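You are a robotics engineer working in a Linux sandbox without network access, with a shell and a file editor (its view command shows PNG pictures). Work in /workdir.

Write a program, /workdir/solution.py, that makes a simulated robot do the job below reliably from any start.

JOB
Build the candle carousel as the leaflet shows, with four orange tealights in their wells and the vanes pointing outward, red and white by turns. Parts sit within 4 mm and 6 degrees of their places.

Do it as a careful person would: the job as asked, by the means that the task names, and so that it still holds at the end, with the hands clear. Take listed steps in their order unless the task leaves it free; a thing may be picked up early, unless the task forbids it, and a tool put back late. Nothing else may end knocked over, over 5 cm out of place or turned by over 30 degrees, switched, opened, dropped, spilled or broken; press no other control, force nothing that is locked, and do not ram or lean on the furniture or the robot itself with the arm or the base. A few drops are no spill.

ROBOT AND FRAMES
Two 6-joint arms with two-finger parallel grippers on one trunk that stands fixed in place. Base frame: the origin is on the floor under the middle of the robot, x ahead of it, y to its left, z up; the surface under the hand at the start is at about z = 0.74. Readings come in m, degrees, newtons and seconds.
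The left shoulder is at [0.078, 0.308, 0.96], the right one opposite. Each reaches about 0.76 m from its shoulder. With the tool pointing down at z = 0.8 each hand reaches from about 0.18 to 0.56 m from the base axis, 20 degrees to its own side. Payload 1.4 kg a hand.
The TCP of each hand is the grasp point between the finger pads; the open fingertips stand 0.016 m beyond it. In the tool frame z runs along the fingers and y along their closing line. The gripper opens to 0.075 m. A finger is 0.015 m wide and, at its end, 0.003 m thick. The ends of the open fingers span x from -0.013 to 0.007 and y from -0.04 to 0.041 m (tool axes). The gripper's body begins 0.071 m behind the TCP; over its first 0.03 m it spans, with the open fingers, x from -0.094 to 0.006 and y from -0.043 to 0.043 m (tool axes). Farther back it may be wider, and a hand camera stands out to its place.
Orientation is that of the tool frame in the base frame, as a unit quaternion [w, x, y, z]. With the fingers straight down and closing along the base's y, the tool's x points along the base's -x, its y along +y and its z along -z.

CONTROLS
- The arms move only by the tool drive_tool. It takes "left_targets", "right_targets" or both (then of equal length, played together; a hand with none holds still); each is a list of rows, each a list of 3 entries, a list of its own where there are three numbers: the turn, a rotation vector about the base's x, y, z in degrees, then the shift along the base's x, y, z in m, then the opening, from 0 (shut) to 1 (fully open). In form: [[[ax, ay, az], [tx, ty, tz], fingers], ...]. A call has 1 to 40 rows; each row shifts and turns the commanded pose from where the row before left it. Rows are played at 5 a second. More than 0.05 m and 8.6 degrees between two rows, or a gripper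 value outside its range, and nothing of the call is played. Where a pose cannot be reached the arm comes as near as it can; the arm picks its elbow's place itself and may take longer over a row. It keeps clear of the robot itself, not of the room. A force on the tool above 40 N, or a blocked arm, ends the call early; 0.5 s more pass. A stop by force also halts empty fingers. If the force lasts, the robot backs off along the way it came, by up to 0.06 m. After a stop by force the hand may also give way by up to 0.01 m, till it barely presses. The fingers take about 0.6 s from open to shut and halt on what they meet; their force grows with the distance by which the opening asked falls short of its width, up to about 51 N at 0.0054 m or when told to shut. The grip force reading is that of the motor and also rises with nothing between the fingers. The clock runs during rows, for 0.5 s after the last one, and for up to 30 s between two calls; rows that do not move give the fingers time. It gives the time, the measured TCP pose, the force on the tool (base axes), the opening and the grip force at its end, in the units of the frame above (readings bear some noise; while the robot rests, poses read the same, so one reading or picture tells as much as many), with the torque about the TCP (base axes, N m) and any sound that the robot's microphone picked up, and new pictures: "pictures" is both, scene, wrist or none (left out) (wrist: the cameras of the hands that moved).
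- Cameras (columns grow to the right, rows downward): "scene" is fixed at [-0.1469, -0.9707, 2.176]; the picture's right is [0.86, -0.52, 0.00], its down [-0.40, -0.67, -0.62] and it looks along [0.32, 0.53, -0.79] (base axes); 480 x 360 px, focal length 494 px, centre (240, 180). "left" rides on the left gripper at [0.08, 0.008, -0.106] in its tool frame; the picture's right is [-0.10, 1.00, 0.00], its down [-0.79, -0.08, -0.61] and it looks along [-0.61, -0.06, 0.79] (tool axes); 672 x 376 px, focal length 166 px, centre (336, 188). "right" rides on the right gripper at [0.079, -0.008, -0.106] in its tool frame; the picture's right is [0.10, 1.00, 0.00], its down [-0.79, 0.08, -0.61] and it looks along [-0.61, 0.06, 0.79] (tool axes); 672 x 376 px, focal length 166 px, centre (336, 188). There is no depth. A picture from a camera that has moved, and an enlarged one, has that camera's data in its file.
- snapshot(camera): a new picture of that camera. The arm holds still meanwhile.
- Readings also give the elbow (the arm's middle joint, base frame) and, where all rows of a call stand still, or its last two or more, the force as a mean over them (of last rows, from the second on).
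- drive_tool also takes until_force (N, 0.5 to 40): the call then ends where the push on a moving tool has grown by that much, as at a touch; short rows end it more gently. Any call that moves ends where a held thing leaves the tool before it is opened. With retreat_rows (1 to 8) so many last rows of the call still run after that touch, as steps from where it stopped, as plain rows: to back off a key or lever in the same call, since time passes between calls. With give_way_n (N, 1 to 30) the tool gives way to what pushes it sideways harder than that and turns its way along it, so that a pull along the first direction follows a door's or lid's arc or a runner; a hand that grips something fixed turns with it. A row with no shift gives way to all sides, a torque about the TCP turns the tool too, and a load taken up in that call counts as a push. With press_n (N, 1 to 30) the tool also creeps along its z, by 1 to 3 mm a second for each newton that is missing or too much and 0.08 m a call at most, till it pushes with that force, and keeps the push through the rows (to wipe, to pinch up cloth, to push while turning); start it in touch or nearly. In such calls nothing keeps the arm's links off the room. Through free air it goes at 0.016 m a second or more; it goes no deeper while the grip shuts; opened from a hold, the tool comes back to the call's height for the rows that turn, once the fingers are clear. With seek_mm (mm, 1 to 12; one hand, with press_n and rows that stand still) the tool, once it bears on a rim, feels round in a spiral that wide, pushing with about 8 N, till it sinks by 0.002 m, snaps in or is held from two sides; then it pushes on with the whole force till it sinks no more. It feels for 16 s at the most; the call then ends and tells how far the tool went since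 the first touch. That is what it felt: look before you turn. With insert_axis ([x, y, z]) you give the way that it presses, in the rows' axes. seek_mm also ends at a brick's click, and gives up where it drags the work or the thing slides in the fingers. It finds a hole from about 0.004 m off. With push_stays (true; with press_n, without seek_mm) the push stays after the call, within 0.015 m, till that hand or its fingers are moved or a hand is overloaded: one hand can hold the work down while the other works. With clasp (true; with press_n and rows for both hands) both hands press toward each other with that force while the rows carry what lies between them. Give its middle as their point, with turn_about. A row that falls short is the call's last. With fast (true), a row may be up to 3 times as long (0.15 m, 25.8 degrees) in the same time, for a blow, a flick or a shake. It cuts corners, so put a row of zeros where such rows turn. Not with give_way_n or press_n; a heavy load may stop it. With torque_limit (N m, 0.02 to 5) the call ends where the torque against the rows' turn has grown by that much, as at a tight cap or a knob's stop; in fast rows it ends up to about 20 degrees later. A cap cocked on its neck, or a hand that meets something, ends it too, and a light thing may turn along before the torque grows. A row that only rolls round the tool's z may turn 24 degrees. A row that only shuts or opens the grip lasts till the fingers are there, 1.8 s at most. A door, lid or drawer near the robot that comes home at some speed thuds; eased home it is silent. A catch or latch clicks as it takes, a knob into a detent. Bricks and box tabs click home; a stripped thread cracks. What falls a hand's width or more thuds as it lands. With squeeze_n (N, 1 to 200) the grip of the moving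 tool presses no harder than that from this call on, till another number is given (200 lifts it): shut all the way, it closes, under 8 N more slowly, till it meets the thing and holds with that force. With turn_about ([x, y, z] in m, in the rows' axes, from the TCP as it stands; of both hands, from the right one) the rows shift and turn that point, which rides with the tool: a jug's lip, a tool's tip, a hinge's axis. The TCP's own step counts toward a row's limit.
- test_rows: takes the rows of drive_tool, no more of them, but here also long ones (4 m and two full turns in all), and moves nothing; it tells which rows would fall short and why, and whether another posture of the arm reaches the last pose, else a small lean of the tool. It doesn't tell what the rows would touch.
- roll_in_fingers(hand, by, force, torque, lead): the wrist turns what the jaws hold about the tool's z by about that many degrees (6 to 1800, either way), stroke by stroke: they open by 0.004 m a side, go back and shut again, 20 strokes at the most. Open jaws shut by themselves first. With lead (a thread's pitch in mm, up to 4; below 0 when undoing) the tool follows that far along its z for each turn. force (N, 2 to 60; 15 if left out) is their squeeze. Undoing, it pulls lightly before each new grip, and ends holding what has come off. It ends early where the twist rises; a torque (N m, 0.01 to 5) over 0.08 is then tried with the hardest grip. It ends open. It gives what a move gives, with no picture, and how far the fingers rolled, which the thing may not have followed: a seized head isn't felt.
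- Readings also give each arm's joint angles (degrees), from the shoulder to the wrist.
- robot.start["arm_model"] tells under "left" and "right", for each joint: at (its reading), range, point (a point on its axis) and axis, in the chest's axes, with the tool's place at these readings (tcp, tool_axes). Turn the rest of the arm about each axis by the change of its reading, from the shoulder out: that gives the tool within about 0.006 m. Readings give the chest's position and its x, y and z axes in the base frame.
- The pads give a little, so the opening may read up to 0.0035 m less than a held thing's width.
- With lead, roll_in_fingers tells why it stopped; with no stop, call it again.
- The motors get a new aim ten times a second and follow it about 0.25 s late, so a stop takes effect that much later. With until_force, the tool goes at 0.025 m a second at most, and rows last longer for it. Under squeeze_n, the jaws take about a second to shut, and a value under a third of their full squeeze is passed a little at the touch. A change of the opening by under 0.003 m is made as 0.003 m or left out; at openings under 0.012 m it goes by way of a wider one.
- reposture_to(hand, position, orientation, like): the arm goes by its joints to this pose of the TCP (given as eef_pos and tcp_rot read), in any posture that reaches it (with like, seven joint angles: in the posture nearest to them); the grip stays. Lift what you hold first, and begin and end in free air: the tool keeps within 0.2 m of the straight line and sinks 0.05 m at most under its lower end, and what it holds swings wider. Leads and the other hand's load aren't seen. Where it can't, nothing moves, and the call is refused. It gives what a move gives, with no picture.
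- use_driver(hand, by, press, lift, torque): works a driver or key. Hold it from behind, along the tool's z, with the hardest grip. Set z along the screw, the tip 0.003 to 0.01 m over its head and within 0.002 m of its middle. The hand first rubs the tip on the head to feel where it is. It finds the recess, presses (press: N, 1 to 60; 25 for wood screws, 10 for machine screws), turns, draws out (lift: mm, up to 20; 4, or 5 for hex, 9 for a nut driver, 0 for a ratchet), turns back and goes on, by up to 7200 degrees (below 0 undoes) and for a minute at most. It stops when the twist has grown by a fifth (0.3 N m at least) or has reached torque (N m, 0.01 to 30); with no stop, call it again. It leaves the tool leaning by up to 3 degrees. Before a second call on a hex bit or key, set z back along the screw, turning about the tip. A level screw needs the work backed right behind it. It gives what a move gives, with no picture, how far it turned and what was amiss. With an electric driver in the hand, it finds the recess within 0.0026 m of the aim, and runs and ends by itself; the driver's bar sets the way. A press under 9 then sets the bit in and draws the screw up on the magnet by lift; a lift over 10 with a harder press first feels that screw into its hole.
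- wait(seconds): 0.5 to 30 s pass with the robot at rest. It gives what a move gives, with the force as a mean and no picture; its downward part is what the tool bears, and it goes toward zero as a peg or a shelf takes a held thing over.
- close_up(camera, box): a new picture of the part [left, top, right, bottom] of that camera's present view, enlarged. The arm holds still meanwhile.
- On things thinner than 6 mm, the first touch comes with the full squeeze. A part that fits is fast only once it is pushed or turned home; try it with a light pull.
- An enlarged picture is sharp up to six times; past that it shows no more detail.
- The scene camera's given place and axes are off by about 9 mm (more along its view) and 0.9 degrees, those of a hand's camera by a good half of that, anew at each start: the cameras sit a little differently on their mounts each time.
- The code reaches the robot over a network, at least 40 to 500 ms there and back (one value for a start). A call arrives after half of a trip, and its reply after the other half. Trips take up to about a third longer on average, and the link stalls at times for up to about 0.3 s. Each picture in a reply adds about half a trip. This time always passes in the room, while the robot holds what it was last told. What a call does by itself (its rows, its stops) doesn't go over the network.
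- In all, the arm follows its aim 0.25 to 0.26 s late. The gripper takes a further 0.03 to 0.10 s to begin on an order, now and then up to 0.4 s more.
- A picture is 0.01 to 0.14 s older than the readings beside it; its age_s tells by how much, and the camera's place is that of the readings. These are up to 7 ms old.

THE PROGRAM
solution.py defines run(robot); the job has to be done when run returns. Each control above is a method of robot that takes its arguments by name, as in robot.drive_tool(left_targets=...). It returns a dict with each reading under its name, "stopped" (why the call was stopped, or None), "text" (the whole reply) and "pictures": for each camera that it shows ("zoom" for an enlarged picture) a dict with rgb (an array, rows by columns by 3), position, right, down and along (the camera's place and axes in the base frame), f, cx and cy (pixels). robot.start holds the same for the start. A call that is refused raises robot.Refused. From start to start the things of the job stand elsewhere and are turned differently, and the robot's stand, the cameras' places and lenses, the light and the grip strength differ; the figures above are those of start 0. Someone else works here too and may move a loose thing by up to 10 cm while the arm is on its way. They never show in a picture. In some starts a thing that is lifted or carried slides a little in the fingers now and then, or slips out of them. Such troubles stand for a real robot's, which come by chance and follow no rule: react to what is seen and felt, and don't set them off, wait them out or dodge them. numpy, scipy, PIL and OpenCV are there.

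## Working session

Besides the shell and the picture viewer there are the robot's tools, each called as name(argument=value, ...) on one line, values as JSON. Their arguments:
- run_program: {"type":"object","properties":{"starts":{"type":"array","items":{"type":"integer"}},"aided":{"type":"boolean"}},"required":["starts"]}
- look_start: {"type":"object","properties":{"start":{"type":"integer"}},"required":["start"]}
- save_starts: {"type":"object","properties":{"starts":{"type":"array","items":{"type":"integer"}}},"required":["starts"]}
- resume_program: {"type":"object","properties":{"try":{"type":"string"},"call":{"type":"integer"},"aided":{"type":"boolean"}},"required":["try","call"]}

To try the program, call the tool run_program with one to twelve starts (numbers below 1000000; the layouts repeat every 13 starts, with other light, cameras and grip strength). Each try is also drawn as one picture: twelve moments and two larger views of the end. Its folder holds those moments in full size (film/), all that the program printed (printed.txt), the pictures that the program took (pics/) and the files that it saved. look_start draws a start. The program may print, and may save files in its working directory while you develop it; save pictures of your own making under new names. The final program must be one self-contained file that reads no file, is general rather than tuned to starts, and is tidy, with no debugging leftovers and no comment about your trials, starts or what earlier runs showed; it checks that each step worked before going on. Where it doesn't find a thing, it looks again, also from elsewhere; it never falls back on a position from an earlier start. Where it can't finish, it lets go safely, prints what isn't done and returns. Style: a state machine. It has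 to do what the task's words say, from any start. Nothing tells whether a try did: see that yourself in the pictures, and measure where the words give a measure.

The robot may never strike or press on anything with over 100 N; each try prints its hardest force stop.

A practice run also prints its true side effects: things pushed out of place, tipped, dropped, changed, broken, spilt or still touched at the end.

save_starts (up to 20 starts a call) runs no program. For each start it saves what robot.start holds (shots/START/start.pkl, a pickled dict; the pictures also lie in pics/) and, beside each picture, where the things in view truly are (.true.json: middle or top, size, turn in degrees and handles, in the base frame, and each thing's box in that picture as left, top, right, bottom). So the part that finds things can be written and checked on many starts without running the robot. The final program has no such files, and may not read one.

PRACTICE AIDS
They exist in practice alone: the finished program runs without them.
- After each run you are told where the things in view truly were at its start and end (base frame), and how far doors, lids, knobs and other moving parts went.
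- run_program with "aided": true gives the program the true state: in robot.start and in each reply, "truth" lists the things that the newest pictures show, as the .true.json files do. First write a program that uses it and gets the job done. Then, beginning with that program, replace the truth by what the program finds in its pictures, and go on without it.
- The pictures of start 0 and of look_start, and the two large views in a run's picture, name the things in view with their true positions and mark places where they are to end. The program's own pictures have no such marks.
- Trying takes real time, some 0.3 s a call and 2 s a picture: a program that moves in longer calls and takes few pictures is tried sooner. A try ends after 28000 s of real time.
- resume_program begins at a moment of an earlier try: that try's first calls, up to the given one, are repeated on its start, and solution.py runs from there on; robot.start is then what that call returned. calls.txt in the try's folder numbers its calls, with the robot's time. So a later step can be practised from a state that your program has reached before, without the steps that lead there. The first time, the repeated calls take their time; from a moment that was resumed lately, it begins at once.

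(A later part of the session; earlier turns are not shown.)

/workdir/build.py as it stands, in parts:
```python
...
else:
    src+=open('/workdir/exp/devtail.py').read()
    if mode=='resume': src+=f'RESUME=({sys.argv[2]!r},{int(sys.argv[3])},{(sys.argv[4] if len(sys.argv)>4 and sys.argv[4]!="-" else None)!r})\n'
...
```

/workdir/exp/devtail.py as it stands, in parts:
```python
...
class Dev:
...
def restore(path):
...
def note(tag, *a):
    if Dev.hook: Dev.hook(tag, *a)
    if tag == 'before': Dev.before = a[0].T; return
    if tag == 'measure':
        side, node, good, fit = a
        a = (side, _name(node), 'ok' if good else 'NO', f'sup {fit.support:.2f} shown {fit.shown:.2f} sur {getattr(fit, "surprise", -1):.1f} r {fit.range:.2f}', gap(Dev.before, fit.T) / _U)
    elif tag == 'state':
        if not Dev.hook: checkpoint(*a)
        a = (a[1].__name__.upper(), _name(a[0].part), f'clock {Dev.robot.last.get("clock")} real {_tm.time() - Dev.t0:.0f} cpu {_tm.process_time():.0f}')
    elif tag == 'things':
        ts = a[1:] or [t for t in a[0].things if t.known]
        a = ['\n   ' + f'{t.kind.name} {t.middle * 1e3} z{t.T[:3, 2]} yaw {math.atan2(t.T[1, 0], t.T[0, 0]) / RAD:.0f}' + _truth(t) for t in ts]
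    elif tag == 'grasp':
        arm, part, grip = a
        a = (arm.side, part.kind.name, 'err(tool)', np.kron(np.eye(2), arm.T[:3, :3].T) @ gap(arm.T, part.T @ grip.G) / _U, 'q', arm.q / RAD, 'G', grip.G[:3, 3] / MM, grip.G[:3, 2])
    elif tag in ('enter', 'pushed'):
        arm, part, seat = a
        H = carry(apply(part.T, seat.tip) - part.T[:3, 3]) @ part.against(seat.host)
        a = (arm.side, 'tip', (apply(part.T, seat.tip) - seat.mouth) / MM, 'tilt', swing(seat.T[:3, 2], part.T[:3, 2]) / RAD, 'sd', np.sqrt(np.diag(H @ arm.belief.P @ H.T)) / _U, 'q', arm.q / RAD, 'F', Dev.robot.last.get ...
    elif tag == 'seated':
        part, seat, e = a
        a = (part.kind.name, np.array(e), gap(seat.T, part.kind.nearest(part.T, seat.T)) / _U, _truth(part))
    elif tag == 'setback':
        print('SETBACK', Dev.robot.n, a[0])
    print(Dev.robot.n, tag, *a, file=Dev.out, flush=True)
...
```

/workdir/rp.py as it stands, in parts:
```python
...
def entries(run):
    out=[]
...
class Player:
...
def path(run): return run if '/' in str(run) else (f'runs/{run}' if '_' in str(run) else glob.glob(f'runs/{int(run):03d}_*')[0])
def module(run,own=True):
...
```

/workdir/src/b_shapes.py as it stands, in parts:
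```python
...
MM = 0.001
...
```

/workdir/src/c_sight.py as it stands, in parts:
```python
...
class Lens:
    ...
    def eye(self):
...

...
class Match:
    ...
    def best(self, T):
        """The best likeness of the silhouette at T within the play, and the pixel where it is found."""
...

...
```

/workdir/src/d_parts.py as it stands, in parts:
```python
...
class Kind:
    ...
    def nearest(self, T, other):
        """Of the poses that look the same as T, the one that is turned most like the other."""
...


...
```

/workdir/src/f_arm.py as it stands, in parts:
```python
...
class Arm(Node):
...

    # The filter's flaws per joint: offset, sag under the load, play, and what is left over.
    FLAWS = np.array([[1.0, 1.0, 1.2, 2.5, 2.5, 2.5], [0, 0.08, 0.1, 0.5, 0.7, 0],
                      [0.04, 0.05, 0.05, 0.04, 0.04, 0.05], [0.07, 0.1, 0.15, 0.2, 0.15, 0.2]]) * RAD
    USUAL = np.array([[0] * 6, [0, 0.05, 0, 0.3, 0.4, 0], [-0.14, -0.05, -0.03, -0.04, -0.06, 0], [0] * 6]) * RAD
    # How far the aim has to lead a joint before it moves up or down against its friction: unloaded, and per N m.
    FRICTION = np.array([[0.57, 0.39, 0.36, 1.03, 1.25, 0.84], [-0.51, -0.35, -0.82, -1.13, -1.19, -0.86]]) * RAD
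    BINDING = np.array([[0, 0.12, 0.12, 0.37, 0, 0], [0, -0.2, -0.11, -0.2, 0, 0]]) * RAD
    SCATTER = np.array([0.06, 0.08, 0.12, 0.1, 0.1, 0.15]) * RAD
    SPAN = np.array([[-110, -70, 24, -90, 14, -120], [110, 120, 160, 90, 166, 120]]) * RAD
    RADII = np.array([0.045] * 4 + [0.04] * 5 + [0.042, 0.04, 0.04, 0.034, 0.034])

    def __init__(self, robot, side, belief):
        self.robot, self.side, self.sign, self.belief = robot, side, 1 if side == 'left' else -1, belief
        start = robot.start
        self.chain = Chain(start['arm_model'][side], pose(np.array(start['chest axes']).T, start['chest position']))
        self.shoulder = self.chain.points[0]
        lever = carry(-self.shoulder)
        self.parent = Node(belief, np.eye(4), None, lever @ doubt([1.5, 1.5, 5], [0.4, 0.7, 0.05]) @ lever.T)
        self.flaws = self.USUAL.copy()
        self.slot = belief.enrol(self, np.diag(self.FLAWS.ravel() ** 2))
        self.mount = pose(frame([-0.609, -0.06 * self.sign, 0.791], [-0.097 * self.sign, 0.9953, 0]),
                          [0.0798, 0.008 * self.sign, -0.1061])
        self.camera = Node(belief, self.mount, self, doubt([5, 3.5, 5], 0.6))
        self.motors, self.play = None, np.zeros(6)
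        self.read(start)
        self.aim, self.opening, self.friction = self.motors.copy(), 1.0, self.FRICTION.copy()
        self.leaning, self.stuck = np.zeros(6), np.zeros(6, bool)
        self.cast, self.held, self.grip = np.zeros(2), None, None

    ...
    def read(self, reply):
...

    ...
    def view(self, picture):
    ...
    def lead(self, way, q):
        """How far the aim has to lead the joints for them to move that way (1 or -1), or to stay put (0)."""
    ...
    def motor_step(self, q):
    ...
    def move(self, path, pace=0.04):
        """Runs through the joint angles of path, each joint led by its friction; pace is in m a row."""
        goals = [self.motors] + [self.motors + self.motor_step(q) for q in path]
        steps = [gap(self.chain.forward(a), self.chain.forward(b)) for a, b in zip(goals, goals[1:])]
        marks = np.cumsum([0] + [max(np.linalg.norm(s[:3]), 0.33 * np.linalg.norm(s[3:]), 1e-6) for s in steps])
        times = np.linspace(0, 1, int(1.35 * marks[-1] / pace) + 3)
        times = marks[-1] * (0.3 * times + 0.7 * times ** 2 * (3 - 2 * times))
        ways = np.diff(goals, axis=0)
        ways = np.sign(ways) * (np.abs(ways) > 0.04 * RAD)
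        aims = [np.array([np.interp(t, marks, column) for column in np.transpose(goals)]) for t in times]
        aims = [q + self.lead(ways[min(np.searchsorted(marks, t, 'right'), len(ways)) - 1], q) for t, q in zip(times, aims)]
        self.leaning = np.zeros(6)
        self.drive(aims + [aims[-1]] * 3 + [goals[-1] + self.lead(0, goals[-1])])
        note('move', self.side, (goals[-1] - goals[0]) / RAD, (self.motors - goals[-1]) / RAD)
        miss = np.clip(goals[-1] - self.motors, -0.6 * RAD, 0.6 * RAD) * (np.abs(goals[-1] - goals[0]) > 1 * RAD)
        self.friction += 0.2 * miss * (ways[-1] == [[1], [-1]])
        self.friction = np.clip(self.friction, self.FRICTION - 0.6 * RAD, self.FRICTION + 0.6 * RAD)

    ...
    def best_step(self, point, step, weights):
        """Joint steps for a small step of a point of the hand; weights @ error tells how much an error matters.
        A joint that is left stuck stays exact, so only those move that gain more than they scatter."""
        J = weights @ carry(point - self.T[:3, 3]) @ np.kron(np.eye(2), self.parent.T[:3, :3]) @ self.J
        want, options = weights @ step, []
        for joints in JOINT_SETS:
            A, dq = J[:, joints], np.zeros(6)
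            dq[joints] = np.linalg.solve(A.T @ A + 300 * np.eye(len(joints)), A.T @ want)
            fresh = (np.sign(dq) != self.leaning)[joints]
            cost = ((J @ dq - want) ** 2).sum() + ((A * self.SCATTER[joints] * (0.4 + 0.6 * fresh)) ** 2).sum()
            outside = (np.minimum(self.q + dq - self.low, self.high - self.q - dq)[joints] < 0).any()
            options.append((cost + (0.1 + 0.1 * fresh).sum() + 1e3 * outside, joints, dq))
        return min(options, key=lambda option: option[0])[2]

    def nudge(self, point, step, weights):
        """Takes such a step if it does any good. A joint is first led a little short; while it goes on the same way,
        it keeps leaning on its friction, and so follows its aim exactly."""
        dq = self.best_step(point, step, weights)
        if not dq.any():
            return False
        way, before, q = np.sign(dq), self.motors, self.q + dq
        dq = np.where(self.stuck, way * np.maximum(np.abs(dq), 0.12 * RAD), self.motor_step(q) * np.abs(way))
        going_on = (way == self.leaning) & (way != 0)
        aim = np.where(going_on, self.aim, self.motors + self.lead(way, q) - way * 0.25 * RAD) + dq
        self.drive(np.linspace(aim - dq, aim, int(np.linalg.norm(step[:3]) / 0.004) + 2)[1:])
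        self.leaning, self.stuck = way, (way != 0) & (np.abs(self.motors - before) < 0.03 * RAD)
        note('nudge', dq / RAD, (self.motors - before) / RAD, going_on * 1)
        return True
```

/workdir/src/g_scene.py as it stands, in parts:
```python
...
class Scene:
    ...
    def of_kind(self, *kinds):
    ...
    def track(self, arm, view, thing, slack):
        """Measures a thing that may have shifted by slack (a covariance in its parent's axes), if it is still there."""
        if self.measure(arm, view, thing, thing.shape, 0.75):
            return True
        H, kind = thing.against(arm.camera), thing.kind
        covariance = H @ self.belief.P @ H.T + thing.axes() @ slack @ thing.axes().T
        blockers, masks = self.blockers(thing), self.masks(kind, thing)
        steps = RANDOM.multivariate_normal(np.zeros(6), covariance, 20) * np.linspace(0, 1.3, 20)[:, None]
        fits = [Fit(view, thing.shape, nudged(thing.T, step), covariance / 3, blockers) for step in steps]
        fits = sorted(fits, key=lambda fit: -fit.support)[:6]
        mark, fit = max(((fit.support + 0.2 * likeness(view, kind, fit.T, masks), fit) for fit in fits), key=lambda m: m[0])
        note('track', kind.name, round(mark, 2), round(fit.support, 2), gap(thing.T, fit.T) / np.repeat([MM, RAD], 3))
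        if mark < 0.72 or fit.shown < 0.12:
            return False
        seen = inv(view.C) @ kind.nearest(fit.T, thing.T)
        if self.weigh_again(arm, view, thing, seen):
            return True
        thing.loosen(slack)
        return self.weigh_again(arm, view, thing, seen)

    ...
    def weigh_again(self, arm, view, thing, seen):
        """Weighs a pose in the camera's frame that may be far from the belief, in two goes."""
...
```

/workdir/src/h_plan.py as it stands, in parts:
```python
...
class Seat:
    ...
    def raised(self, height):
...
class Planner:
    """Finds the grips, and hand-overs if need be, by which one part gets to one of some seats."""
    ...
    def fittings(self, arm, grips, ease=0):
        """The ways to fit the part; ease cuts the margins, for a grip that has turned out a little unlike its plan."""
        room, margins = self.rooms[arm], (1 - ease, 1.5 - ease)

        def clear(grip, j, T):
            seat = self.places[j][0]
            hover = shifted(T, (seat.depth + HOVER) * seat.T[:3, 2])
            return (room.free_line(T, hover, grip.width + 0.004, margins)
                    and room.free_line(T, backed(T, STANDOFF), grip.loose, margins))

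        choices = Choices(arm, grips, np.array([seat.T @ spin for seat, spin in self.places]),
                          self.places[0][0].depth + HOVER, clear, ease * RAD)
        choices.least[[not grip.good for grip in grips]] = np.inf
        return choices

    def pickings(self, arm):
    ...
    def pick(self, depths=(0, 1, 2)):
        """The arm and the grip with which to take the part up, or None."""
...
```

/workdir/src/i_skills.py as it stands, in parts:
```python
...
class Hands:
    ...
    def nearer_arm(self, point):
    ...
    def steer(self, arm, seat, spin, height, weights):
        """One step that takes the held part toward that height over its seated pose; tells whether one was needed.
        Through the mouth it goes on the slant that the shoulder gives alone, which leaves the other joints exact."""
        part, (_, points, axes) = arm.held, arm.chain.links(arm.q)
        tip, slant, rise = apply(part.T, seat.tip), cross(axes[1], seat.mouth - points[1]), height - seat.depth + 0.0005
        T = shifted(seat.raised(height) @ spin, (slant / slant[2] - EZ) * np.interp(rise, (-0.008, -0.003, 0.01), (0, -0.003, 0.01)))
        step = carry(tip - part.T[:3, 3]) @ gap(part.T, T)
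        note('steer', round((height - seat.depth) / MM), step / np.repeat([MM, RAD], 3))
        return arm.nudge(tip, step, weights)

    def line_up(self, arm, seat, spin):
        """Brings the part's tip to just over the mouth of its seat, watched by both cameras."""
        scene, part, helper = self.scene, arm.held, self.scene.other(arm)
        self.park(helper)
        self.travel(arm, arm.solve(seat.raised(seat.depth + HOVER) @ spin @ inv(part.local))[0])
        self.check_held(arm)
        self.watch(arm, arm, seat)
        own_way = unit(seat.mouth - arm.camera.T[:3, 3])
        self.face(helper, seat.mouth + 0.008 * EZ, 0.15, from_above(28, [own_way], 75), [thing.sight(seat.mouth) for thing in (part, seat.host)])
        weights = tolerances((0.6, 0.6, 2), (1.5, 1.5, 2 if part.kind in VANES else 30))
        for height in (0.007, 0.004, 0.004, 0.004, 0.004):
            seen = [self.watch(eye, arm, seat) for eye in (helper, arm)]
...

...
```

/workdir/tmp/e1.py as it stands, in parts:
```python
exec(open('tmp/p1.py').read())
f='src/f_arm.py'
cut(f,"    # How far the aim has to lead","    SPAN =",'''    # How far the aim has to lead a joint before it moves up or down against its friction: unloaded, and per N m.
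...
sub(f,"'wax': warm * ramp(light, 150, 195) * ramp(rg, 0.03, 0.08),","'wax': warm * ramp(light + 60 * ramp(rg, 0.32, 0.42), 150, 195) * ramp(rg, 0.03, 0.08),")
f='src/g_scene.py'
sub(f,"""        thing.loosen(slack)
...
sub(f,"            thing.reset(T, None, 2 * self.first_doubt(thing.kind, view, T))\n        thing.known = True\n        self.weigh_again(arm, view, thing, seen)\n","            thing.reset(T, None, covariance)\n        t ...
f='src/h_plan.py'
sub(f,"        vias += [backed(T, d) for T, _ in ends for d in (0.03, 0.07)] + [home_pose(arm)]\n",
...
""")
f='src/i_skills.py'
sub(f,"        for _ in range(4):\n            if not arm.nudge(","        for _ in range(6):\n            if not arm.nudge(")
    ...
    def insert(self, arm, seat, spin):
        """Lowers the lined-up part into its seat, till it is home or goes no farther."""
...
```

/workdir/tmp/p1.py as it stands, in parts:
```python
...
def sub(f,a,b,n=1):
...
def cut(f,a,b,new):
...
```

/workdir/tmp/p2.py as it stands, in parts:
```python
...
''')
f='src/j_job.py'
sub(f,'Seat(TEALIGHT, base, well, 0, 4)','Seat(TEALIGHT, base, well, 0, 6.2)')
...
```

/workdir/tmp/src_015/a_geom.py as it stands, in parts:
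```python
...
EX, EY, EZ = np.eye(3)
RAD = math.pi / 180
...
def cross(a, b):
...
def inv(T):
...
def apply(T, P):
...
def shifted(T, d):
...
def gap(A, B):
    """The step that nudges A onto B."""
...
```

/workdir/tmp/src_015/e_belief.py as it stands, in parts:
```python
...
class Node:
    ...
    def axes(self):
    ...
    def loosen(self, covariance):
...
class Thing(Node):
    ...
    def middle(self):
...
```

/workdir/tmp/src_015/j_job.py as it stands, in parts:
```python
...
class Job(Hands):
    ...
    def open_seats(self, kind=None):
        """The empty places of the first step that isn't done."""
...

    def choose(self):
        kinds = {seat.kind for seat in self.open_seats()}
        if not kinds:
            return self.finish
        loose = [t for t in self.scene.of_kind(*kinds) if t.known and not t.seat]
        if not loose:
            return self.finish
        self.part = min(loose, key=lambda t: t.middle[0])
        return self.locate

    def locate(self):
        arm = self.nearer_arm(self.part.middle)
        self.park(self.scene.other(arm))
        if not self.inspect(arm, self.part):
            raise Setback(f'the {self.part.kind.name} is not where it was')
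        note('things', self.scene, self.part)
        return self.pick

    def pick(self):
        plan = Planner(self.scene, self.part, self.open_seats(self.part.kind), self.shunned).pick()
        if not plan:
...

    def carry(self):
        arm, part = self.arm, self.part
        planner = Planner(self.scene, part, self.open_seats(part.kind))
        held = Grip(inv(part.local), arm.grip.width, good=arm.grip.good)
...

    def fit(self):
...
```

```bash
cd /workdir; grep -h "enter\|pushed\|seated" runs/016_start*/notes.txt | cut -c1-200 | sed 's/F None//'; echo; grep "steer\|nudge" runs/016_start0/notes.txt | sed -n 1,50p | cut -c1-150; tail -12 runs/016_start2/notes.txt | cut -c1-200; tail -8 runs/016_start0/notes.txt | cut -c1-200
```

```text
94 enter left tip [ 1.59 -1.35  3.95] tilt [ 1.2   0.36 -0.  ] sd [0.2  0.2  0.22 0.19 0.2  3.26] q [44.24 60.31 54.72 53.54 89.89  2.26]   true[410. -49. 777.] d[ 9.8  -2.29  0.3 ] yaw 60.0 til
96 pushed left tip [-0.3   0.8  -4.31] tilt [ 1.84  1.04 -0.  ] sd [0.3  0.3  0.38 0.2  0.22 3.26] q [44.22 61.36 54.58 53.56 89.91  2.42] F [-6.2, 6.0, 2.0]  true[408. -48. 770.] d[ 9.99 -1.23 -0.98]
99 pushed left tip [-0.25  0.61 -3.62] tilt [ 1.76  1.   -0.  ] sd [0.18 0.17 0.19 0.18 0.2  3.25] q [44.22 61.31 54.54 53.57 89.9   2.37]   true[408. -48. 770.] d[10.08 -1.42 -0.28] yaw 60.0 ti
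103 seated tealight [0.39 0.12] [-0.2   0.31  0.15 -0.02  0.11 -0.  ]  true[408. -48. 767.] d[10.02 -1.51  0.29] yaw 60.0 tilt 0
161 enter left tip [ 0.79 -0.93  4.09] tilt [-0.02 -0.78  0.  ] sd [0.17 0.15 0.15 0.15 0.15 1.28] q [35.51 53.77 72.99 22.74 90.81  0.98] F [2.4, -1.7, -0.8]  true[504. -19. 777.] d[11.12 -2.33  0.41
163 pushed left tip [-0.6   0.87 -3.34] tilt [ 0.4 -0.2 -0. ] sd [0.31 0.26 0.38 0.16 0.16 1.28] q [35.45 54.61 72.93 22.67 90.8   0.94] F [-5.3, 3.9, 2.9]  true[503. -18. 770.] d[10.8  -1.59 -0.02] y
166 pushed left tip [-0.79  0.42 -2.76] tilt [ 0.43 -0.29 -0.  ] sd [0.13 0.13 0.11 0.14 0.14 1.28] q [35.51 54.55 72.96 22.65 90.83  0.91]   true[503. -18. 770.] d[10.62 -2.05  0.56] yaw -3.0 t
170 seated tealight [1.   0.17] [-0.71  0.49  0.45 -0.1  -0.14  0.  ]  true[503. -18. 767.] d[10.74 -1.93  0.57] yaw -3.0 tilt 0
223 enter left tip [ 0.86 -1.27  2.91] tilt [-1.54 -0.51  0.  ] sd [0.33 0.37 0.39 0.17 0.16 1.28] q [49.18 63.04 55.51 30.4  91.17  4.82] F [1.9, -2.3, -0.4]  true[ 439. -145.  776.] d[ 9.1  -2.34  0
225 pushed left tip [-0.46  1.14 -3.35] tilt [-1.01 -0.08  0.  ] sd [0.4  0.43 0.54 0.17 0.16 1.28] q [49.13 63.57 55.68 30.38 91.17  4.77] F [-2.9, 3.9, 2.3]  true[ 437. -143.  771.] d[ 9.84 -2.   -1
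228 pushed left tip [-1.    0.7  -2.81] tilt [-1.06 -0.12  0.  ] sd [0.14 0.15 0.12 0.14 0.14 1.28] q [49.2  63.43 55.82 30.31 91.17  4.75]   true[ 437. -143.  770.] d[ 9.27 -2.43  0.53] yaw -91
232 seated tealight [0.81 0.1 ] [-0.62  0.48  0.19 -0.09  0.02  0.  ]  true[ 437. -143.  767.] d[ 9.65 -2.77  0.33] yaw -91.0 tilt 0
92 enter left tip [ 1.79 -1.09  4.99] tilt [ 0.65  0.57 -0.  ] sd [0.2  0.2  0.21 0.2  0.22 1.28] q [37.38 50.11 77.22 45.67 89.6  -1.62]   true[405.  39. 778.] d[ 7.7  -7.33  0.34] yaw -88.0 ti
95 pushed left tip [-0.22  0.01 -4.58] tilt [ 1.15  1.25 -0.  ] sd [0.4  0.34 0.5  0.21 0.24 1.28] q [37.43 51.41 77.19 45.24 89.6  -1.49] F [-1.3, 0.8, 2.5]  true[403.  40. 769.] d[ 7.78 -7.3  -0.22]
98 pushed left tip [ 0.21  0.09 -4.02] tilt [ 1.09  1.15 -0.  ] sd [0.19 0.18 0.2  0.19 0.2  1.28] q [37.41 51.32 77.23 45.18 89.62 -1.53]   true[404.  40. 769.] d[ 7.18 -7.21  0.34] yaw -88.0 t
102 seated tealight [0.78 0.44] [ 0.45  0.51  0.26 -0.23  0.38  0.  ]  true[404.  41. 767.] d[ 7.23 -7.54  0.42] yaw -88.0 tilt 0
139 enter left tip [ 1.39 -0.72  3.72] tilt [ 0.5   0.62 -0.  ] sd [0.16 0.13 0.14 0.17 0.19 1.28] q [28.49 55.86 66.93 40.15 88.59 -3.08]   true[502.  63. 777.] d[ 8.3  -9.05  0.05] yaw -24.0 t
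142 pushed left tip [-1.    0.2  -2.85] tilt [ 0.88  1.31 -0.  ] sd [0.27 0.21 0.34 0.17 0.19 1.28] q [28.53 56.66 66.86 40.2  88.6  -3.06] F [-5.4, 3.0, 2.1]  true[500.  64. 770.] d[ 8.01 -9.18  0.48
145 pushed left tip [-0.64  0.38 -2.69] tilt [ 0.87  1.21 -0.  ] sd [0.14 0.12 0.12 0.16 0.17 1.27] q [28.51 56.66 66.86 40.15 88.62 -3.1 ]   true[500.  64. 770.] d[ 8.39 -9.01  0.64] yaw -24.0 
149 seated tealight [0.76 0.17] [-0.48  0.14  0.56 -0.17 -0.02  0.  ]  true[500.  64. 767.] d[ 8.42 -9.13  0.69] yaw -24.0 tilt 0
200 enter left tip [ 0.95 -0.8   4.88] tilt [-0.4  -0.37  0.  ] sd [0.13 0.16 0.11 0.15 0.14 1.28] q [44.02 47.5  85.03 18.71 87.92 -1.52]   true[428. -58. 778.] d[ 5.17 -8.03  0.24] yaw -132.0 
202 pushed left tip [-1.23  0.34 -4.53] tilt [-0.03  0.51 -0.  ] sd [0.3  0.32 0.41 0.16 0.16 1.28] q [44.06 48.69 84.88 18.54 87.95 -0.76] F [-4.0, 3.7, 2.4]  true[426. -57. 769.] d[ 5.09 -7.93 -0.18
205 pushed left tip [-1.3   0.42 -4.18] tilt [-0.09  0.46 -0.  ] sd [0.14 0.16 0.11 0.14 0.13 1.28] q [44.06 48.58 85.05 18.42 87.92 -0.79]   true[426. -57. 769.] d[ 4.99 -7.83  0.18] yaw -131.0
209 seated tealight [1.35 0.16] [-1.3   0.28  0.28 -0.13  0.09  0.  ]  true[426. -57. 767.] d[ 4.92 -7.96  0.44] yaw -131.0 tilt 0

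70 steer 7 [ 3.93 -5.29 -7.73 -3.1  -1.93 -0.11]
71 nudge [ 0.   -0.    1.66 -3.22 -0.    1.24] [ 0.02 -0.25  2.58 -3.31  0.02  0.91] [0 0 0 0 0 0]
71 steer 7 [ 2.97 -3.17  2.02 -2.4  -1.44 -0.98]
72 nudge [ 0.   -0.67  0.79 -1.38 -0.    0.22] [-0.06 -0.71  0.48 -1.02 -0.07  0.43] [0 0 1 1 0 1]
72 steer 7 [ 0.14  0.32 -1.78 -1.42 -0.68 -1.4 ]
73 nudge [ 0.   -0.32  1.01 -0.93 -0.    0.  ] [ 0.01 -0.64  1.24 -1.38 -0.01 -0.05] [0 1 1 1 0 0]
73 steer 7 [-1.14  1.63 -1.87 -0.87 -0.13 -1.35]
74 nudge [ 0.   -0.    0.35 -0.   -0.   -0.37] [-0.06  0.08  0.9  -0.09  0.01 -0.39] [0 0 1 0 0 0]
74 steer 7 [ 1.9  -2.03  2.6  -1.54 -0.68 -0.99]
75 nudge [ 0.   -0.32  0.   -0.39 -0.    0.  ] [-0.05 -0.11 -0.   -0.2  -0.03  0.02] [0 0 0 0 0 0]
75 steer 7 [ 1.03 -1.18  1.85 -1.32 -0.5  -1.01]
76 nudge [ 0.   -0.23  0.   -0.19 -0.    0.  ] [-0.03 -0.21 -0.01 -0.01  0.01  0.09] [0 1 0 1 0 0]
76 steer 7 [ 0.28 -0.77  0.   -1.15 -0.34 -1.13]
77 nudge [ 0.   -0.    0.   -0.16 -0.    0.41] [ 0.06 -0.11  0.11 -0.68  0.04  0.22] [0 0 0 1 0 0]
77 steer 7 [-1.78  1.47 -0.59 -0.66  0.14 -1.33]
78 nudge [ 0.   -0.    0.    0.47 -0.    0.23] [-0.03  0.01 -0.02 -0.03 -0.02 -0.01] [0 0 0 0 0 1]
78 steer 7 [-2.13  1.48 -0.63 -0.61  0.16 -1.35]
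79 nudge [ 0.   -0.    0.    0.52 -0.    0.48] [ 0.01 -0.01  0.01  0.3  -0.02  0.39] [0 0 0 1 0 1]
82 steer 4 [-1.53  2.45 -3.79 -0.67 -0.12 -1.91]
83 nudge [ 0.    0.42  0.    0.27 -0.   -0.71] [ 0.08  0.09  0.01  0.03  0.01 -0.31] [0 0 0 0 0 0]
83 steer 4 [-1.37  2.   -3.13 -0.8  -0.14 -1.6 ]
84 nudge [ 0.    0.35  0.    0.24 -0.   -0.48] [ 0.03  0.4  -0.03  0.18 -0.02 -0.7 ] [0 1 0 1 0 1]
84 steer 4 [-0.27  0.46 -0.28 -1.25 -0.39 -0.89]
85 nudge [ 0.   -0.    0.    0.09 -0.    0.  ] [-0.07 -0.11  0.08 -0.03 -0.03 -0.09] [0 0 0 1 0 0]
85 steer 4 [-0.31  0.39 -0.62 -1.22 -0.37 -0.81]
86 nudge [ 0.   -0.    0.    0.08 -0.    0.  ] [-0.05 -0.01  0.   -0.04 -0.06  0.02] [0 0 0 1 0 0]
86 steer 4 [-0.41  0.59 -0.72 -1.15 -0.37 -0.82]
87 nudge [ 0.   -0.    0.    0.13 -0.    0.  ] [-0.03 -0.03  0.1  -0.05  0.02 -0.01] [0 0 0 1 0 0]
87 steer 4 [-0.45  0.14 -0.54 -1.19 -0.37 -0.85]
88 nudge [ 0.   -0.    0.    0.07 -0.    0.  ] [-0.07  0.09 -0.01  0.48 -0.03 -0.  ] [0 0 0 1 0 0]
88 steer 4 [ 1.27 -1.52  0.05 -1.54 -0.77 -0.85]
89 nudge [ 0.   -0.    0.   -0.43 -0.    0.  ] [ 0.07 -0.04  0.08 -0.09  0.01  0.09] [0 0 0 0 0 0]
89 steer 4 [ 1.33 -1.41  0.08 -1.51 -0.75 -0.92]
90 nudge [ 0.   -0.    0.   -0.43 -0.    0.  ] [ 0.01 -0.09  0.11 -1.   -0.02 -0.01] [0 0 0 1 0 0]
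90 steer 4 [-1.52  1.56 -0.11 -0.87 -0.12 -0.9 ]
91 nudge [ 0.   -0.    0.    0.44 -0.    0.  ] [-0.01  0.09 -0.17  0.13 -0.   -0.07] [0 0 0 0 0 0]
94 steer 4 [-0.29  0.08  0.05 -1.2  -0.35 -0.98]
94 steer -3 [-2.31  2.05 -6.95 -1.2  -0.35 -0.98]
95 nudge [ 0.    0.83  0.   -0.   -0.    0.  ] [-0.05  0.73 -0.1   0.02  0.02 -0.04] [0 0 0 0 0 0]
95 steer -4 [-1.32  0.33 -2.51 -1.67 -0.79 -0.98]
96 nudge [ 0.    0.3   0.   -0.   -0.    0.77] [ 0.02  0.33 -0.04  0.    0.01  0.21] [0 1 0 0 0 0]
125 steer 7 [  0.34  -5.49 -15.36   0.7    0.27   0.31]
126 nudge [ 0.45  1.99 -0.   -2.14 -0.    0.  ] [ 0.29  1.92 -0.08 -1.63 -0.02  0.05] [0 0 0 0 0 0]
126 steer 7 [ 0.86 -2.34 -0.51  0.59  0.02  0.57]
127 nudge [ 0.15  0.15  0.   -0.59 -0.    0.  ] [ 0.02  0.16  0.   -0.49 -0.08 -0.  ] [1 1 0 1 0 0]
127 steer 7 [-0.15 -0.99  0.25  0.84  0.25  0.65]
128 nudge [ 0.12 -0.    0.   -0.11 -0.    0.  ] [ 0.35 -0.08  0.05 -0.94  0.02  0.  ] [1 0 0 1 0 0]
128 steer 7 [-1.45  4.1  -1.6   1.37  1.03  1.  ]
129 nudge [ 0.   -0.    0.    0.82  0.75  0.  ] [-0.04 -0.01  0.01 -0.1   0.67  0.01] [0 0 0 0 0 0]
129 steer 7 [-3.29  2.23 -1.83  0.96  1.44  0.6 ]
214 plan 0 0.99 1
216 move left [ 10.67 -11.25  35.58 -26.19  17.83  45.77] [ 0.12  0.09 -0.01 -0.1  -0.    0.  ]
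217 measure left tealight ok sup 1.00 shown 0.90 sur 5.5 r 0.17 [ 2.72  3.64  0.59 -0.34 -0.05  0.07]
218 move left [-0.57  3.93 -2.13 -1.94 -0.4  -0.39] [ 0.21  0.09 -0.48  0.21  0.26 -0.13]
219 measure left tealight ok sup 0.97 shown 0.90 sur 2.3 r 0.15 [ 3.19  0.71 -1.46  0.04 -0.25 -0.01]
220 move left [-0.27  2.84 -0.95 -1.87 -0.3   0.19] [ 0.09  0.16 -0.27  0.3   0.18  0.35]
220 grasp left tealight err(tool) [ 0.04  0.39 -0.38  0.15 -0.18  0.33] q [-10.06  36.44 112.38   2.92  90.07   0.23] G [-7.07 -1.25 24.44] [ 0.49  0.09 -0.87]
222 move left [ 0.01 -4.96 -1.8   6.75  0.    0.01] [ 0.06  0.2  -0.61  0.77 -0.    0.08]
223 measure left tealight NO sup 0.60 shown 0.70 sur -1.0 r 0.14 [-0.36  0.02  1.41  0.32 -1.75  0.01]
223 track tealight 0.63 0.61 [-0.31 -1.47  1.3  -2.28 -1.59 -0.79]
223 setback the tealight does not show in the hand
223 state RECOVER tealight clock None real 318 cpu 17
236 move left [  7.25   5.12  -1.18 -11.16  25.12  54.59] [ 0.04 -0.1  -0.07  0.12 -0.01 -0.17]
237 inspect tealight 0.94
237 measure left tealight ok sup 1.00 shown 0.90 sur 0.0 r 0.18 [ 0.11  0.28 -0.28 -0.01  0.04  0.  ]
237 things 
   tealight [546.47 234.07 753.37] z[-0.  0.  1.] yaw -0 true[535. 232. 756.] d[11.47  2.07 -2.63] yaw -134.0 tilt 0
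237 state PICK tealight clock None real 324 cpu 17
237 setback no grip is found for the tealight
237 state RECOVER tealight clock None real 326 cpu 19
```

```bash
cd /workdir; cat > tmp/ns.py <<'EOF'
import re,sys,glob,numpy as np
np.set_printoptions(precision=2,suppress=True,linewidth=200)
R=[]
for f in sys.argv[1:]:
    for l in open(f+'/notes.txt'):
        if ' nudge ' in l:
            a=[np.array(x.split(),float) for x in re.findall(r'\[([^\]]*)\]',l)]; R.append(a)
R=np.array(R); print(len(R))
for j in range(6):
    for go in (0,1):
        m=(R[:,0,j]!=0)&(R[:,2,j]==go); a=np.abs(R[m,0,j]); d=R[m,1,j]*np.sign(R[m,0,j])
        o=np.argsort(a); print(j,'on' if go else 'fresh',m.sum(),'err mean %.2f sd %.2f'%((d-a).mean(),(d-a).std()) if m.any() else '', ' '.join(f'{x:.2f}>{y:.2f}' for x,y in list(zip(a[o],d[o]))[::max(1,len(o)//14)]))
    m=R[:,0,j]==0; print('   idle sd %.3f max %.2f'%(R[m,1,j].std(),np.abs(R[m,1,j]).max()))
EOF
./py tmp/ns.py runs/016_start0 runs/016_start2; ./py rp.py 016_start2 219,223 over
```

```text
115
0 fresh 1 err mean -0.16 sd 0.00 0.45>0.29
0 on 2 err mean 0.05 sd 0.18 0.12>0.35 0.15>0.02
   idle sd 0.053 max 0.16
1 fresh 32 err mean -0.15 sd 0.18 0.10>0.14 0.15>0.21 0.16>0.05 0.20>0.14 0.20>0.05 0.27>0.29 0.31>-0.19 0.39>0.02 0.42>0.09 0.59>0.75 0.64>0.47 0.74>0.71 0.83>0.73 1.05>0.86 1.99>1.92 2.36>1.88
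1 on 27 err mean 0.06 sd 0.19 0.08>0.29 0.14>0.15 0.15>0.16 0.19>0.04 0.19>0.07 0.20>0.01 0.23>0.40 0.23>0.21 0.24>0.23 0.26>0.32 0.27>0.16 0.27>0.12 0.29>0.31 0.29>0.44 0.29>0.30 0.30>0.33 0.30>0.57 0.32>0.64 0.34>0.21 0.35>0.40 0.36>0.48 0.36>0.30 0.46>0.16 0.49>0.69 0.50>0.80 0.51>1.06 0.53>0.85
   idle sd 0.054 max 0.25
2 fresh 1 err mean 0.92 sd 0.00 1.66>2.58
2 on 3 err mean 0.16 sd 0.35 0.35>0.90 0.79>0.48 1.01>1.24
   idle sd 0.108 max 0.78
3 fresh 36 err mean -0.17 sd 0.27 0.12>-0.00 0.13>0.09 0.15>0.34 0.15>0.01 0.19>0.15 0.20>0.20 0.22>0.17 0.27>0.03 0.29>0.23 0.32>-0.00 0.34>0.06 0.43>0.09 0.46>0.03 0.53>1.04 0.66>0.09 0.95>1.24 1.74>1.63 2.51>1.95
3 on 43 err mean 0.08 sd 0.27 0.05>0.63 0.08>-0.03 0.10>0.32 0.11>0.36 0.12>0.01 0.15>0.51 0.16>0.11 0.20>0.33 0.22>0.51 0.24>0.46 0.28>0.42 0.38>0.27 0.52>0.30 0.62>0.72 1.38>1.02
   idle sd 0.060 max 0.18
4 fresh 6 err mean -0.22 sd 0.10 0.29>0.17 0.36>0.10 0.46>0.17 0.52>0.29 0.75>0.67 0.83>0.47
4 on 5 err mean 0.10 sd 0.15 0.20>0.45 0.27>0.20 0.39>0.37 0.50>0.80 0.57>0.61
   idle sd 0.037 max 0.13
5 fresh 28 err mean -0.24 sd 0.16 0.33>-0.00 0.35>0.13 0.40>0.11 0.41>0.22 0.45>0.24 0.47>0.17 0.54>0.21 0.65>0.41 0.68>0.50 0.71>0.31 0.84>0.42 1.03>0.70 1.23>1.26 1.72>1.50
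5 on 21 err mean 0.01 sd 0.17 0.22>0.43 0.23>-0.01 0.23>0.49 0.25>0.40 0.27>0.17 0.36>0.32 0.42>0.31 0.44>0.53 0.48>0.82 0.48>0.39 0.48>0.70 0.54>0.40 0.54>0.52 0.59>0.48 0.67>0.84 0.73>0.70 0.74>0.84 0.82>0.91 0.85>0.79 0.98>0.68 1.49>1.36
   idle sd 0.065 max 0.32
SETBACK 223 the tealight does not show in the hand
```

View /workdir/tmp/m.png

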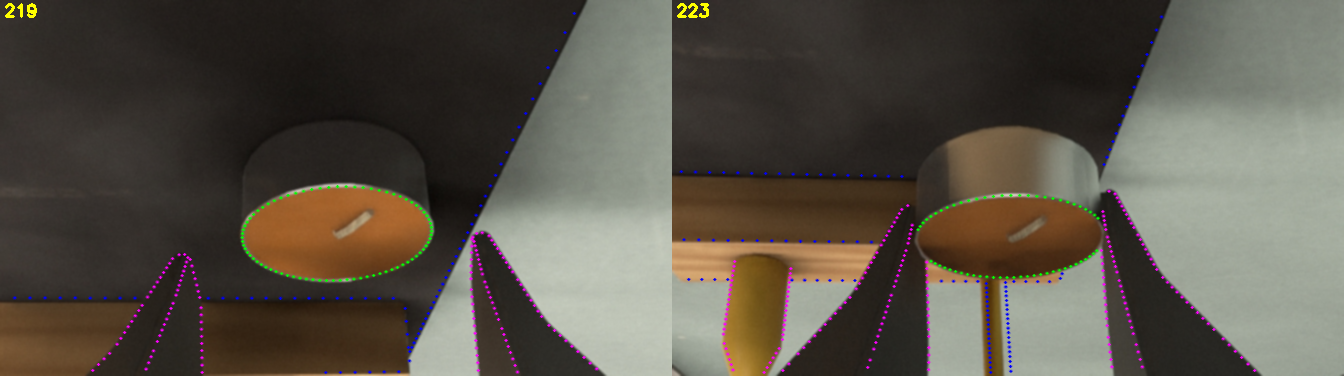

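```bash
cd /workdir; cat > tmp/cp.py <<'EOF'
import sys; sys.path.insert(0,'/workdir')
from rp import *
def at(run,n,own=False):
    m=module(run,own); m.Dev.robot=Player(entries(path(run)),n,n); m.Dev.out=sys.stdout
    job,state=m.restore(f'{path(run)}/cp_{n}.pkl'); m.Dev.job=job; m.Dev.hook=lambda *a:None
    return m,job
EOF
cat > tmp/g1.py <<'EOF'
exec(open('tmp/cp.py').read())
m,job=at('016_start0',237)
P=m.Planner(job.scene,job.part,job.open_seats(job.part.kind))
print([s.mouth for s in job.open_seats()], [(t.kind.name,t.middle) for t in job.scene.things if t.kind in (m.FINIAL,m.SPINDLE,m.LEAFLET)])
for arm in job.scene.arms:
    pk=P.pickings(arm); e=P.endings[arm]
    for i,g in enumerate(P.grips):
        print(arm.side,i,round(np.degrees(np.arctan2(np.hypot(*g.G[:2,2]),-g.G[2,2]))*np.sign(g.G[0,2])),g.good,'pick',round(pk.least[i],2),pk.best(i),'end',round(e.least[i],2),e.best(i)) if g.good and i<len(P.grips)//2 else None
EOF
./py tmp/g1.py
```

```text
[array([ 0.54, -0.12,  0.77])] [('leaflet', array([0.8 , 0.1 , 0.87])), ('finial', array([0.6 , 0.22, 0.79])), ('spindle', array([0.6 , 0.29, 0.83]))]
left 11 -10 True pick 0.84 (np.float64(0.9282290609085522), np.int64(26)) end inf (inf, None)
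left 12 0 True pick 0.72 (np.float64(0.7264166932298769), np.int64(26)) end inf (inf, None)
left 13 10 True pick 0.2 (np.float64(0.20193276010768485), np.int64(35)) end inf (inf, None)
left 14 20 True pick 0.01 (np.float64(0.008750500888536992), np.int64(35)) end inf (inf, None)
left 15 30 True pick 0.01 (np.float64(0.008155605963426142), np.int64(35)) end inf (inf, None)
left 16 40 True pick 0.07 (np.float64(0.06565374217155708), np.int64(35)) end 0.52 (inf, None)
left 17 50 True pick 0.18 (inf, None) end 0.18 (inf, None)
left 18 60 True pick 0.37 (inf, None) end 0.34 (inf, None)
right 11 -10 True pick inf (inf, None) end 1.13 (np.float64(1.130861799532755), np.int64(11))
right 12 0 True pick inf (inf, None) end 1.29 (np.float64(1.2852303351358048), np.int64(11))
right 13 10 True pick inf (inf, None) end 1.24 (np.float64(1.2440286037927883), np.int64(0))
right 14 20 True pick inf (inf, None) end 0.02 (inf, None)
right 15 30 True pick inf (inf, None) end 0.01 (inf, None)
right 16 40 True pick inf (inf, None) end 0.07 (inf, None)
right 17 50 True pick inf (inf, None) end 0.18 (inf, None)
right 18 60 True pick 1.75 (inf, None) end 0.36 (inf, None)
```

```bash
cd /workdir; cat > tmp/e2.py <<'EOF'
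exec(open('tmp/p1.py').read())
f='src/f_arm.py'
sub(f,"SCATTER = np.array([0.06, 0.08, 0.12, 0.1, 0.1, 0.15]) * RAD","SCATTER = np.array([0.09, 0.08, 0.16, 0.13, 0.08, 0.1]) * RAD")
sub(f,"""            fresh = (np.sign(dq) != self.leaning)[joints]
            cost = ((J @ dq - want) ** 2).sum() + ((A * self.SCATTER[joints] * (0.4 + 0.6 * fresh)) ** 2).sum()
""","""            cost = ((J @ dq - want) ** 2).sum() + ((A * self.SCATTER[joints]) ** 2).sum() + 0.3 * len(joints)
""")
sub(f,"options.append((cost + (0.1 + 0.1 * fresh).sum() + 1e3 * outside, joints, dq))","options.append((cost + 1e3 * outside, joints, dq))")
sub(f,"        dq = np.where(self.stuck, way * np.maximum(np.abs(dq), 0.12 * RAD), self.motor_step(q) * np.abs(way))\n","        dq = self.motor_step(q) * np.abs(way)\n")
sub(f,"        way, before, q = np.sign(dq), self.motors, self.q + dq\n","        way, q = np.sign(dq), self.q + dq\n        note('before nudge', self)\n")
sub(f,"self.lead(way, q) - way * 0.25 * RAD) + dq","self.lead(way, q) - way * 0.15 * RAD) + dq")
sub(f,"        self.leaning, self.stuck = way, (way != 0) & (np.abs(self.motors - before) < 0.03 * RAD)\n        note('nudge', dq / RAD, (self.motors - before) / RAD, going_on * 1)","        self.leaning = way\n        note('nudge', dq / RAD, (self.motors - Dev.motors) / RAD, going_on * 1)")
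sub(f,"        self.leaning, self.stuck = np.zeros(6), np.zeros(6, bool)\n","        self.leaning = np.zeros(6)\n")
sub(f,"it keeps leaning on its friction, and so follows its aim exactly.","it keeps leaning on its friction.")
sub('exp/devtail.py',"    if tag == 'before': ","    if tag == 'before nudge': Dev.motors = a[0].motors; return\n    if tag == 'before': ")
f='src/g_scene.py'
sub(f,"""        if mark < 0.72 or fit.shown < 0.12:
            return False
        seen = inv(view.C) @ kind.nearest(fit.T, thing.T)
        if self.weigh_again(arm, view, thing, seen):
            return True
        thing.loosen(slack)
""","""        if mark < 0.55 or fit.shown < 0.12:
            return False
        seen = inv(view.C) @ kind.nearest(fit.T, thing.T)
        if self.weigh_again(arm, view, thing, seen):
            return True
        if mark < 0.72:
            return False
        thing.loosen(slack)
""")
f='src/i_skills.py'
cut(f,"        tip, slant, rise =","    def line_up",'''        tip, slant = apply(part.T, seat.tip), cross(axes[1], seat.mouth - points[1])
        shear = np.eye(6)
        shear[:2, 2] = -slant[:2] / slant[2] * (height > seat.depth - 0.005)
        T = shifted(seat.raised(height) @ spin, (EZ - shear[:3, 2]) * (height - seat.depth + 0.0005))
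        step = carry(tip - part.T[:3, 3]) @ gap(part.T, T)
        note('steer', round((height - seat.depth) / MM), shear @ step / np.repeat([MM, RAD], 3))
        return arm.nudge(tip, step, weights @ shear)

''')
f='src/h_plan.py'
sub(f,"np.array([seat.T @ spin for seat, spin in self.places])","np.array([seat.raised(max(0.7 * seat.fall, 0)) @ spin for seat, spin in self.places])")
f='src/j_job.py'
cut(f,"    def choose(self):","    def locate",'''    def choose(self):
        """Settles on the next part. The wells are filled from the far side, as the hand leans over the near ones."""
        seats = self.open_seats()
        if not seats:
            return self.finish
        loose = sorted((t for t in self.scene.of_kind(*{seat.kind for seat in seats}) if t.known and not t.seat),
                       key=lambda t: t.middle[0])
        if not loose:
            return self.finish
        shoulder = self.nearer_arm(loose[0].middle).shoulder
        seats.sort(key=lambda seat: -np.linalg.norm(seat.mouth - shoulder))
        for seat, part in itertools.product(seats, loose):
            if part.kind is seat.kind and Planner(self.scene, part, [seat], self.shunned).pick((0,)):
                self.part, self.seats = part, [seat]
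                return self.locate
        self.part, self.seats = loose[0], self.open_seats(loose[0].kind)
        return self.locate

''')
sub(f,"plan = Planner(self.scene, self.part, self.open_seats(self.part.kind), self.shunned).pick()","plan = Planner(self.scene, self.part, self.seats, self.shunned).pick()")
sub(f,"planner = Planner(self.scene, part, self.open_seats(part.kind))","planner = Planner(self.scene, part, self.seats)")
EOF
./py tmp/e2.py && ./py build.py resume 016_start2 209 choose; grep -n state runs/016_start2/notes.txt | tail -8
```

```text
resume 2183 lines
279:154 state PICK tealight clock None real 223 cpu 14
291:165 state CARRY tealight clock None real 239 cpu 15
292:165 state FIT tealight clock None real 239 cpu 15
368:207 state CHECK tealight clock 358.1 real 290 cpu 16
374:209 state CHOOSE tealight clock None real 291 cpu 16
375:209 state LOCATE tealight clock None real 291 cpu 16
385:214 state PICK tealight clock None real 302 cpu 16
397:223 state RECOVER tealight clock None real 318 cpu 17
```

resume_program(try="016_start2", call=209, aided=true)

```text
start 2: the program ran to its end; ended at 567 s after 136 calls; force stops 0; side effects: none; picture: runs/017_start2/film.png
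truly, at the start (base frame, m): carousel base middle [0.464, 0.003, 0.753], turned 104.0 degrees; spindle middle [0.554, 0.387, 0.826], turned -89.0 degrees; wooden tree middle [0.38, 0.208, 0.787], turned -10.0 degrees; vane hub middle [0.606, 0.223, 0.761], turned -103.0 degrees; finial middle [0.554, 0.317, 0.786], turned -89.0 degrees; orange tealight middle [0.341, 0.359, 0.756], turned 18.0 degrees; orange tealight middle [0.335, 0.285, 0.756], turned -49.0 degrees; orange tealight middle [0.478, 0.383, 0.756], turned 145.0 degrees; orange tealight middle [0.426, 0.322, 0.756], turned -86.0 degrees; red vane middle [0.34, -0.179, 0.755], turned 135.0 degrees; white vane middle [0.446, -0.18, 0.765], turned -89.0 degrees; red vane middle [0.454, -0.328, 0.753], turned -114.0 degrees; white vane middle [0.356, -0.27, 0.76], turned -14.0 degrees; red vane middle [0.602, -0.169, 0.747], turned -98.0 degrees; white vane middle [0.528, -0.291, 0.765], turned -89.0 degrees; vane board middle [0.443, -0.238, 0.752], turned -89.0 degrees
truly, at the end (base frame, m): carousel base middle [0.464, 0.003, 0.753], turned 104.0 degrees; spindle middle [0.466, 0.002, 0.821], turned -139.0 degrees; wooden tree middle [0.38, 0.208, 0.787], turned -10.0 degrees; vane hub middle [0.606, 0.223, 0.761], turned -103.0 degrees; finial middle [0.554, 0.317, 0.786], turned -89.0 degrees; orange tealight middle [0.5, 0.063, 0.767], turned -24.0 degrees; orange tealight middle [0.404, 0.041, 0.767], turned -88.0 degrees; orange tealight middle [0.523, -0.033, 0.767], turned 94.0 degrees; orange tealight middle [0.426, -0.057, 0.767], turned -131.0 degrees; red vane middle [0.34, -0.179, 0.755], turned 135.0 degrees; white vane middle [0.446, -0.18, 0.765], turned -89.0 degrees; red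 vane middle [0.454, -0.328, 0.753], turned -114.0 degrees; white vane middle [0.356, -0.27, 0.76], turned -14.0 degrees; red vane middle [0.602, -0.169, 0.747], turned -98.0 degrees; white vane middle [0.528, -0.291, 0.765], turned -89.0 degrees; vane board middle [0.443, -0.238, 0.752], turned -89.0 degrees
SETBACK 345 no free way for the right arm
```

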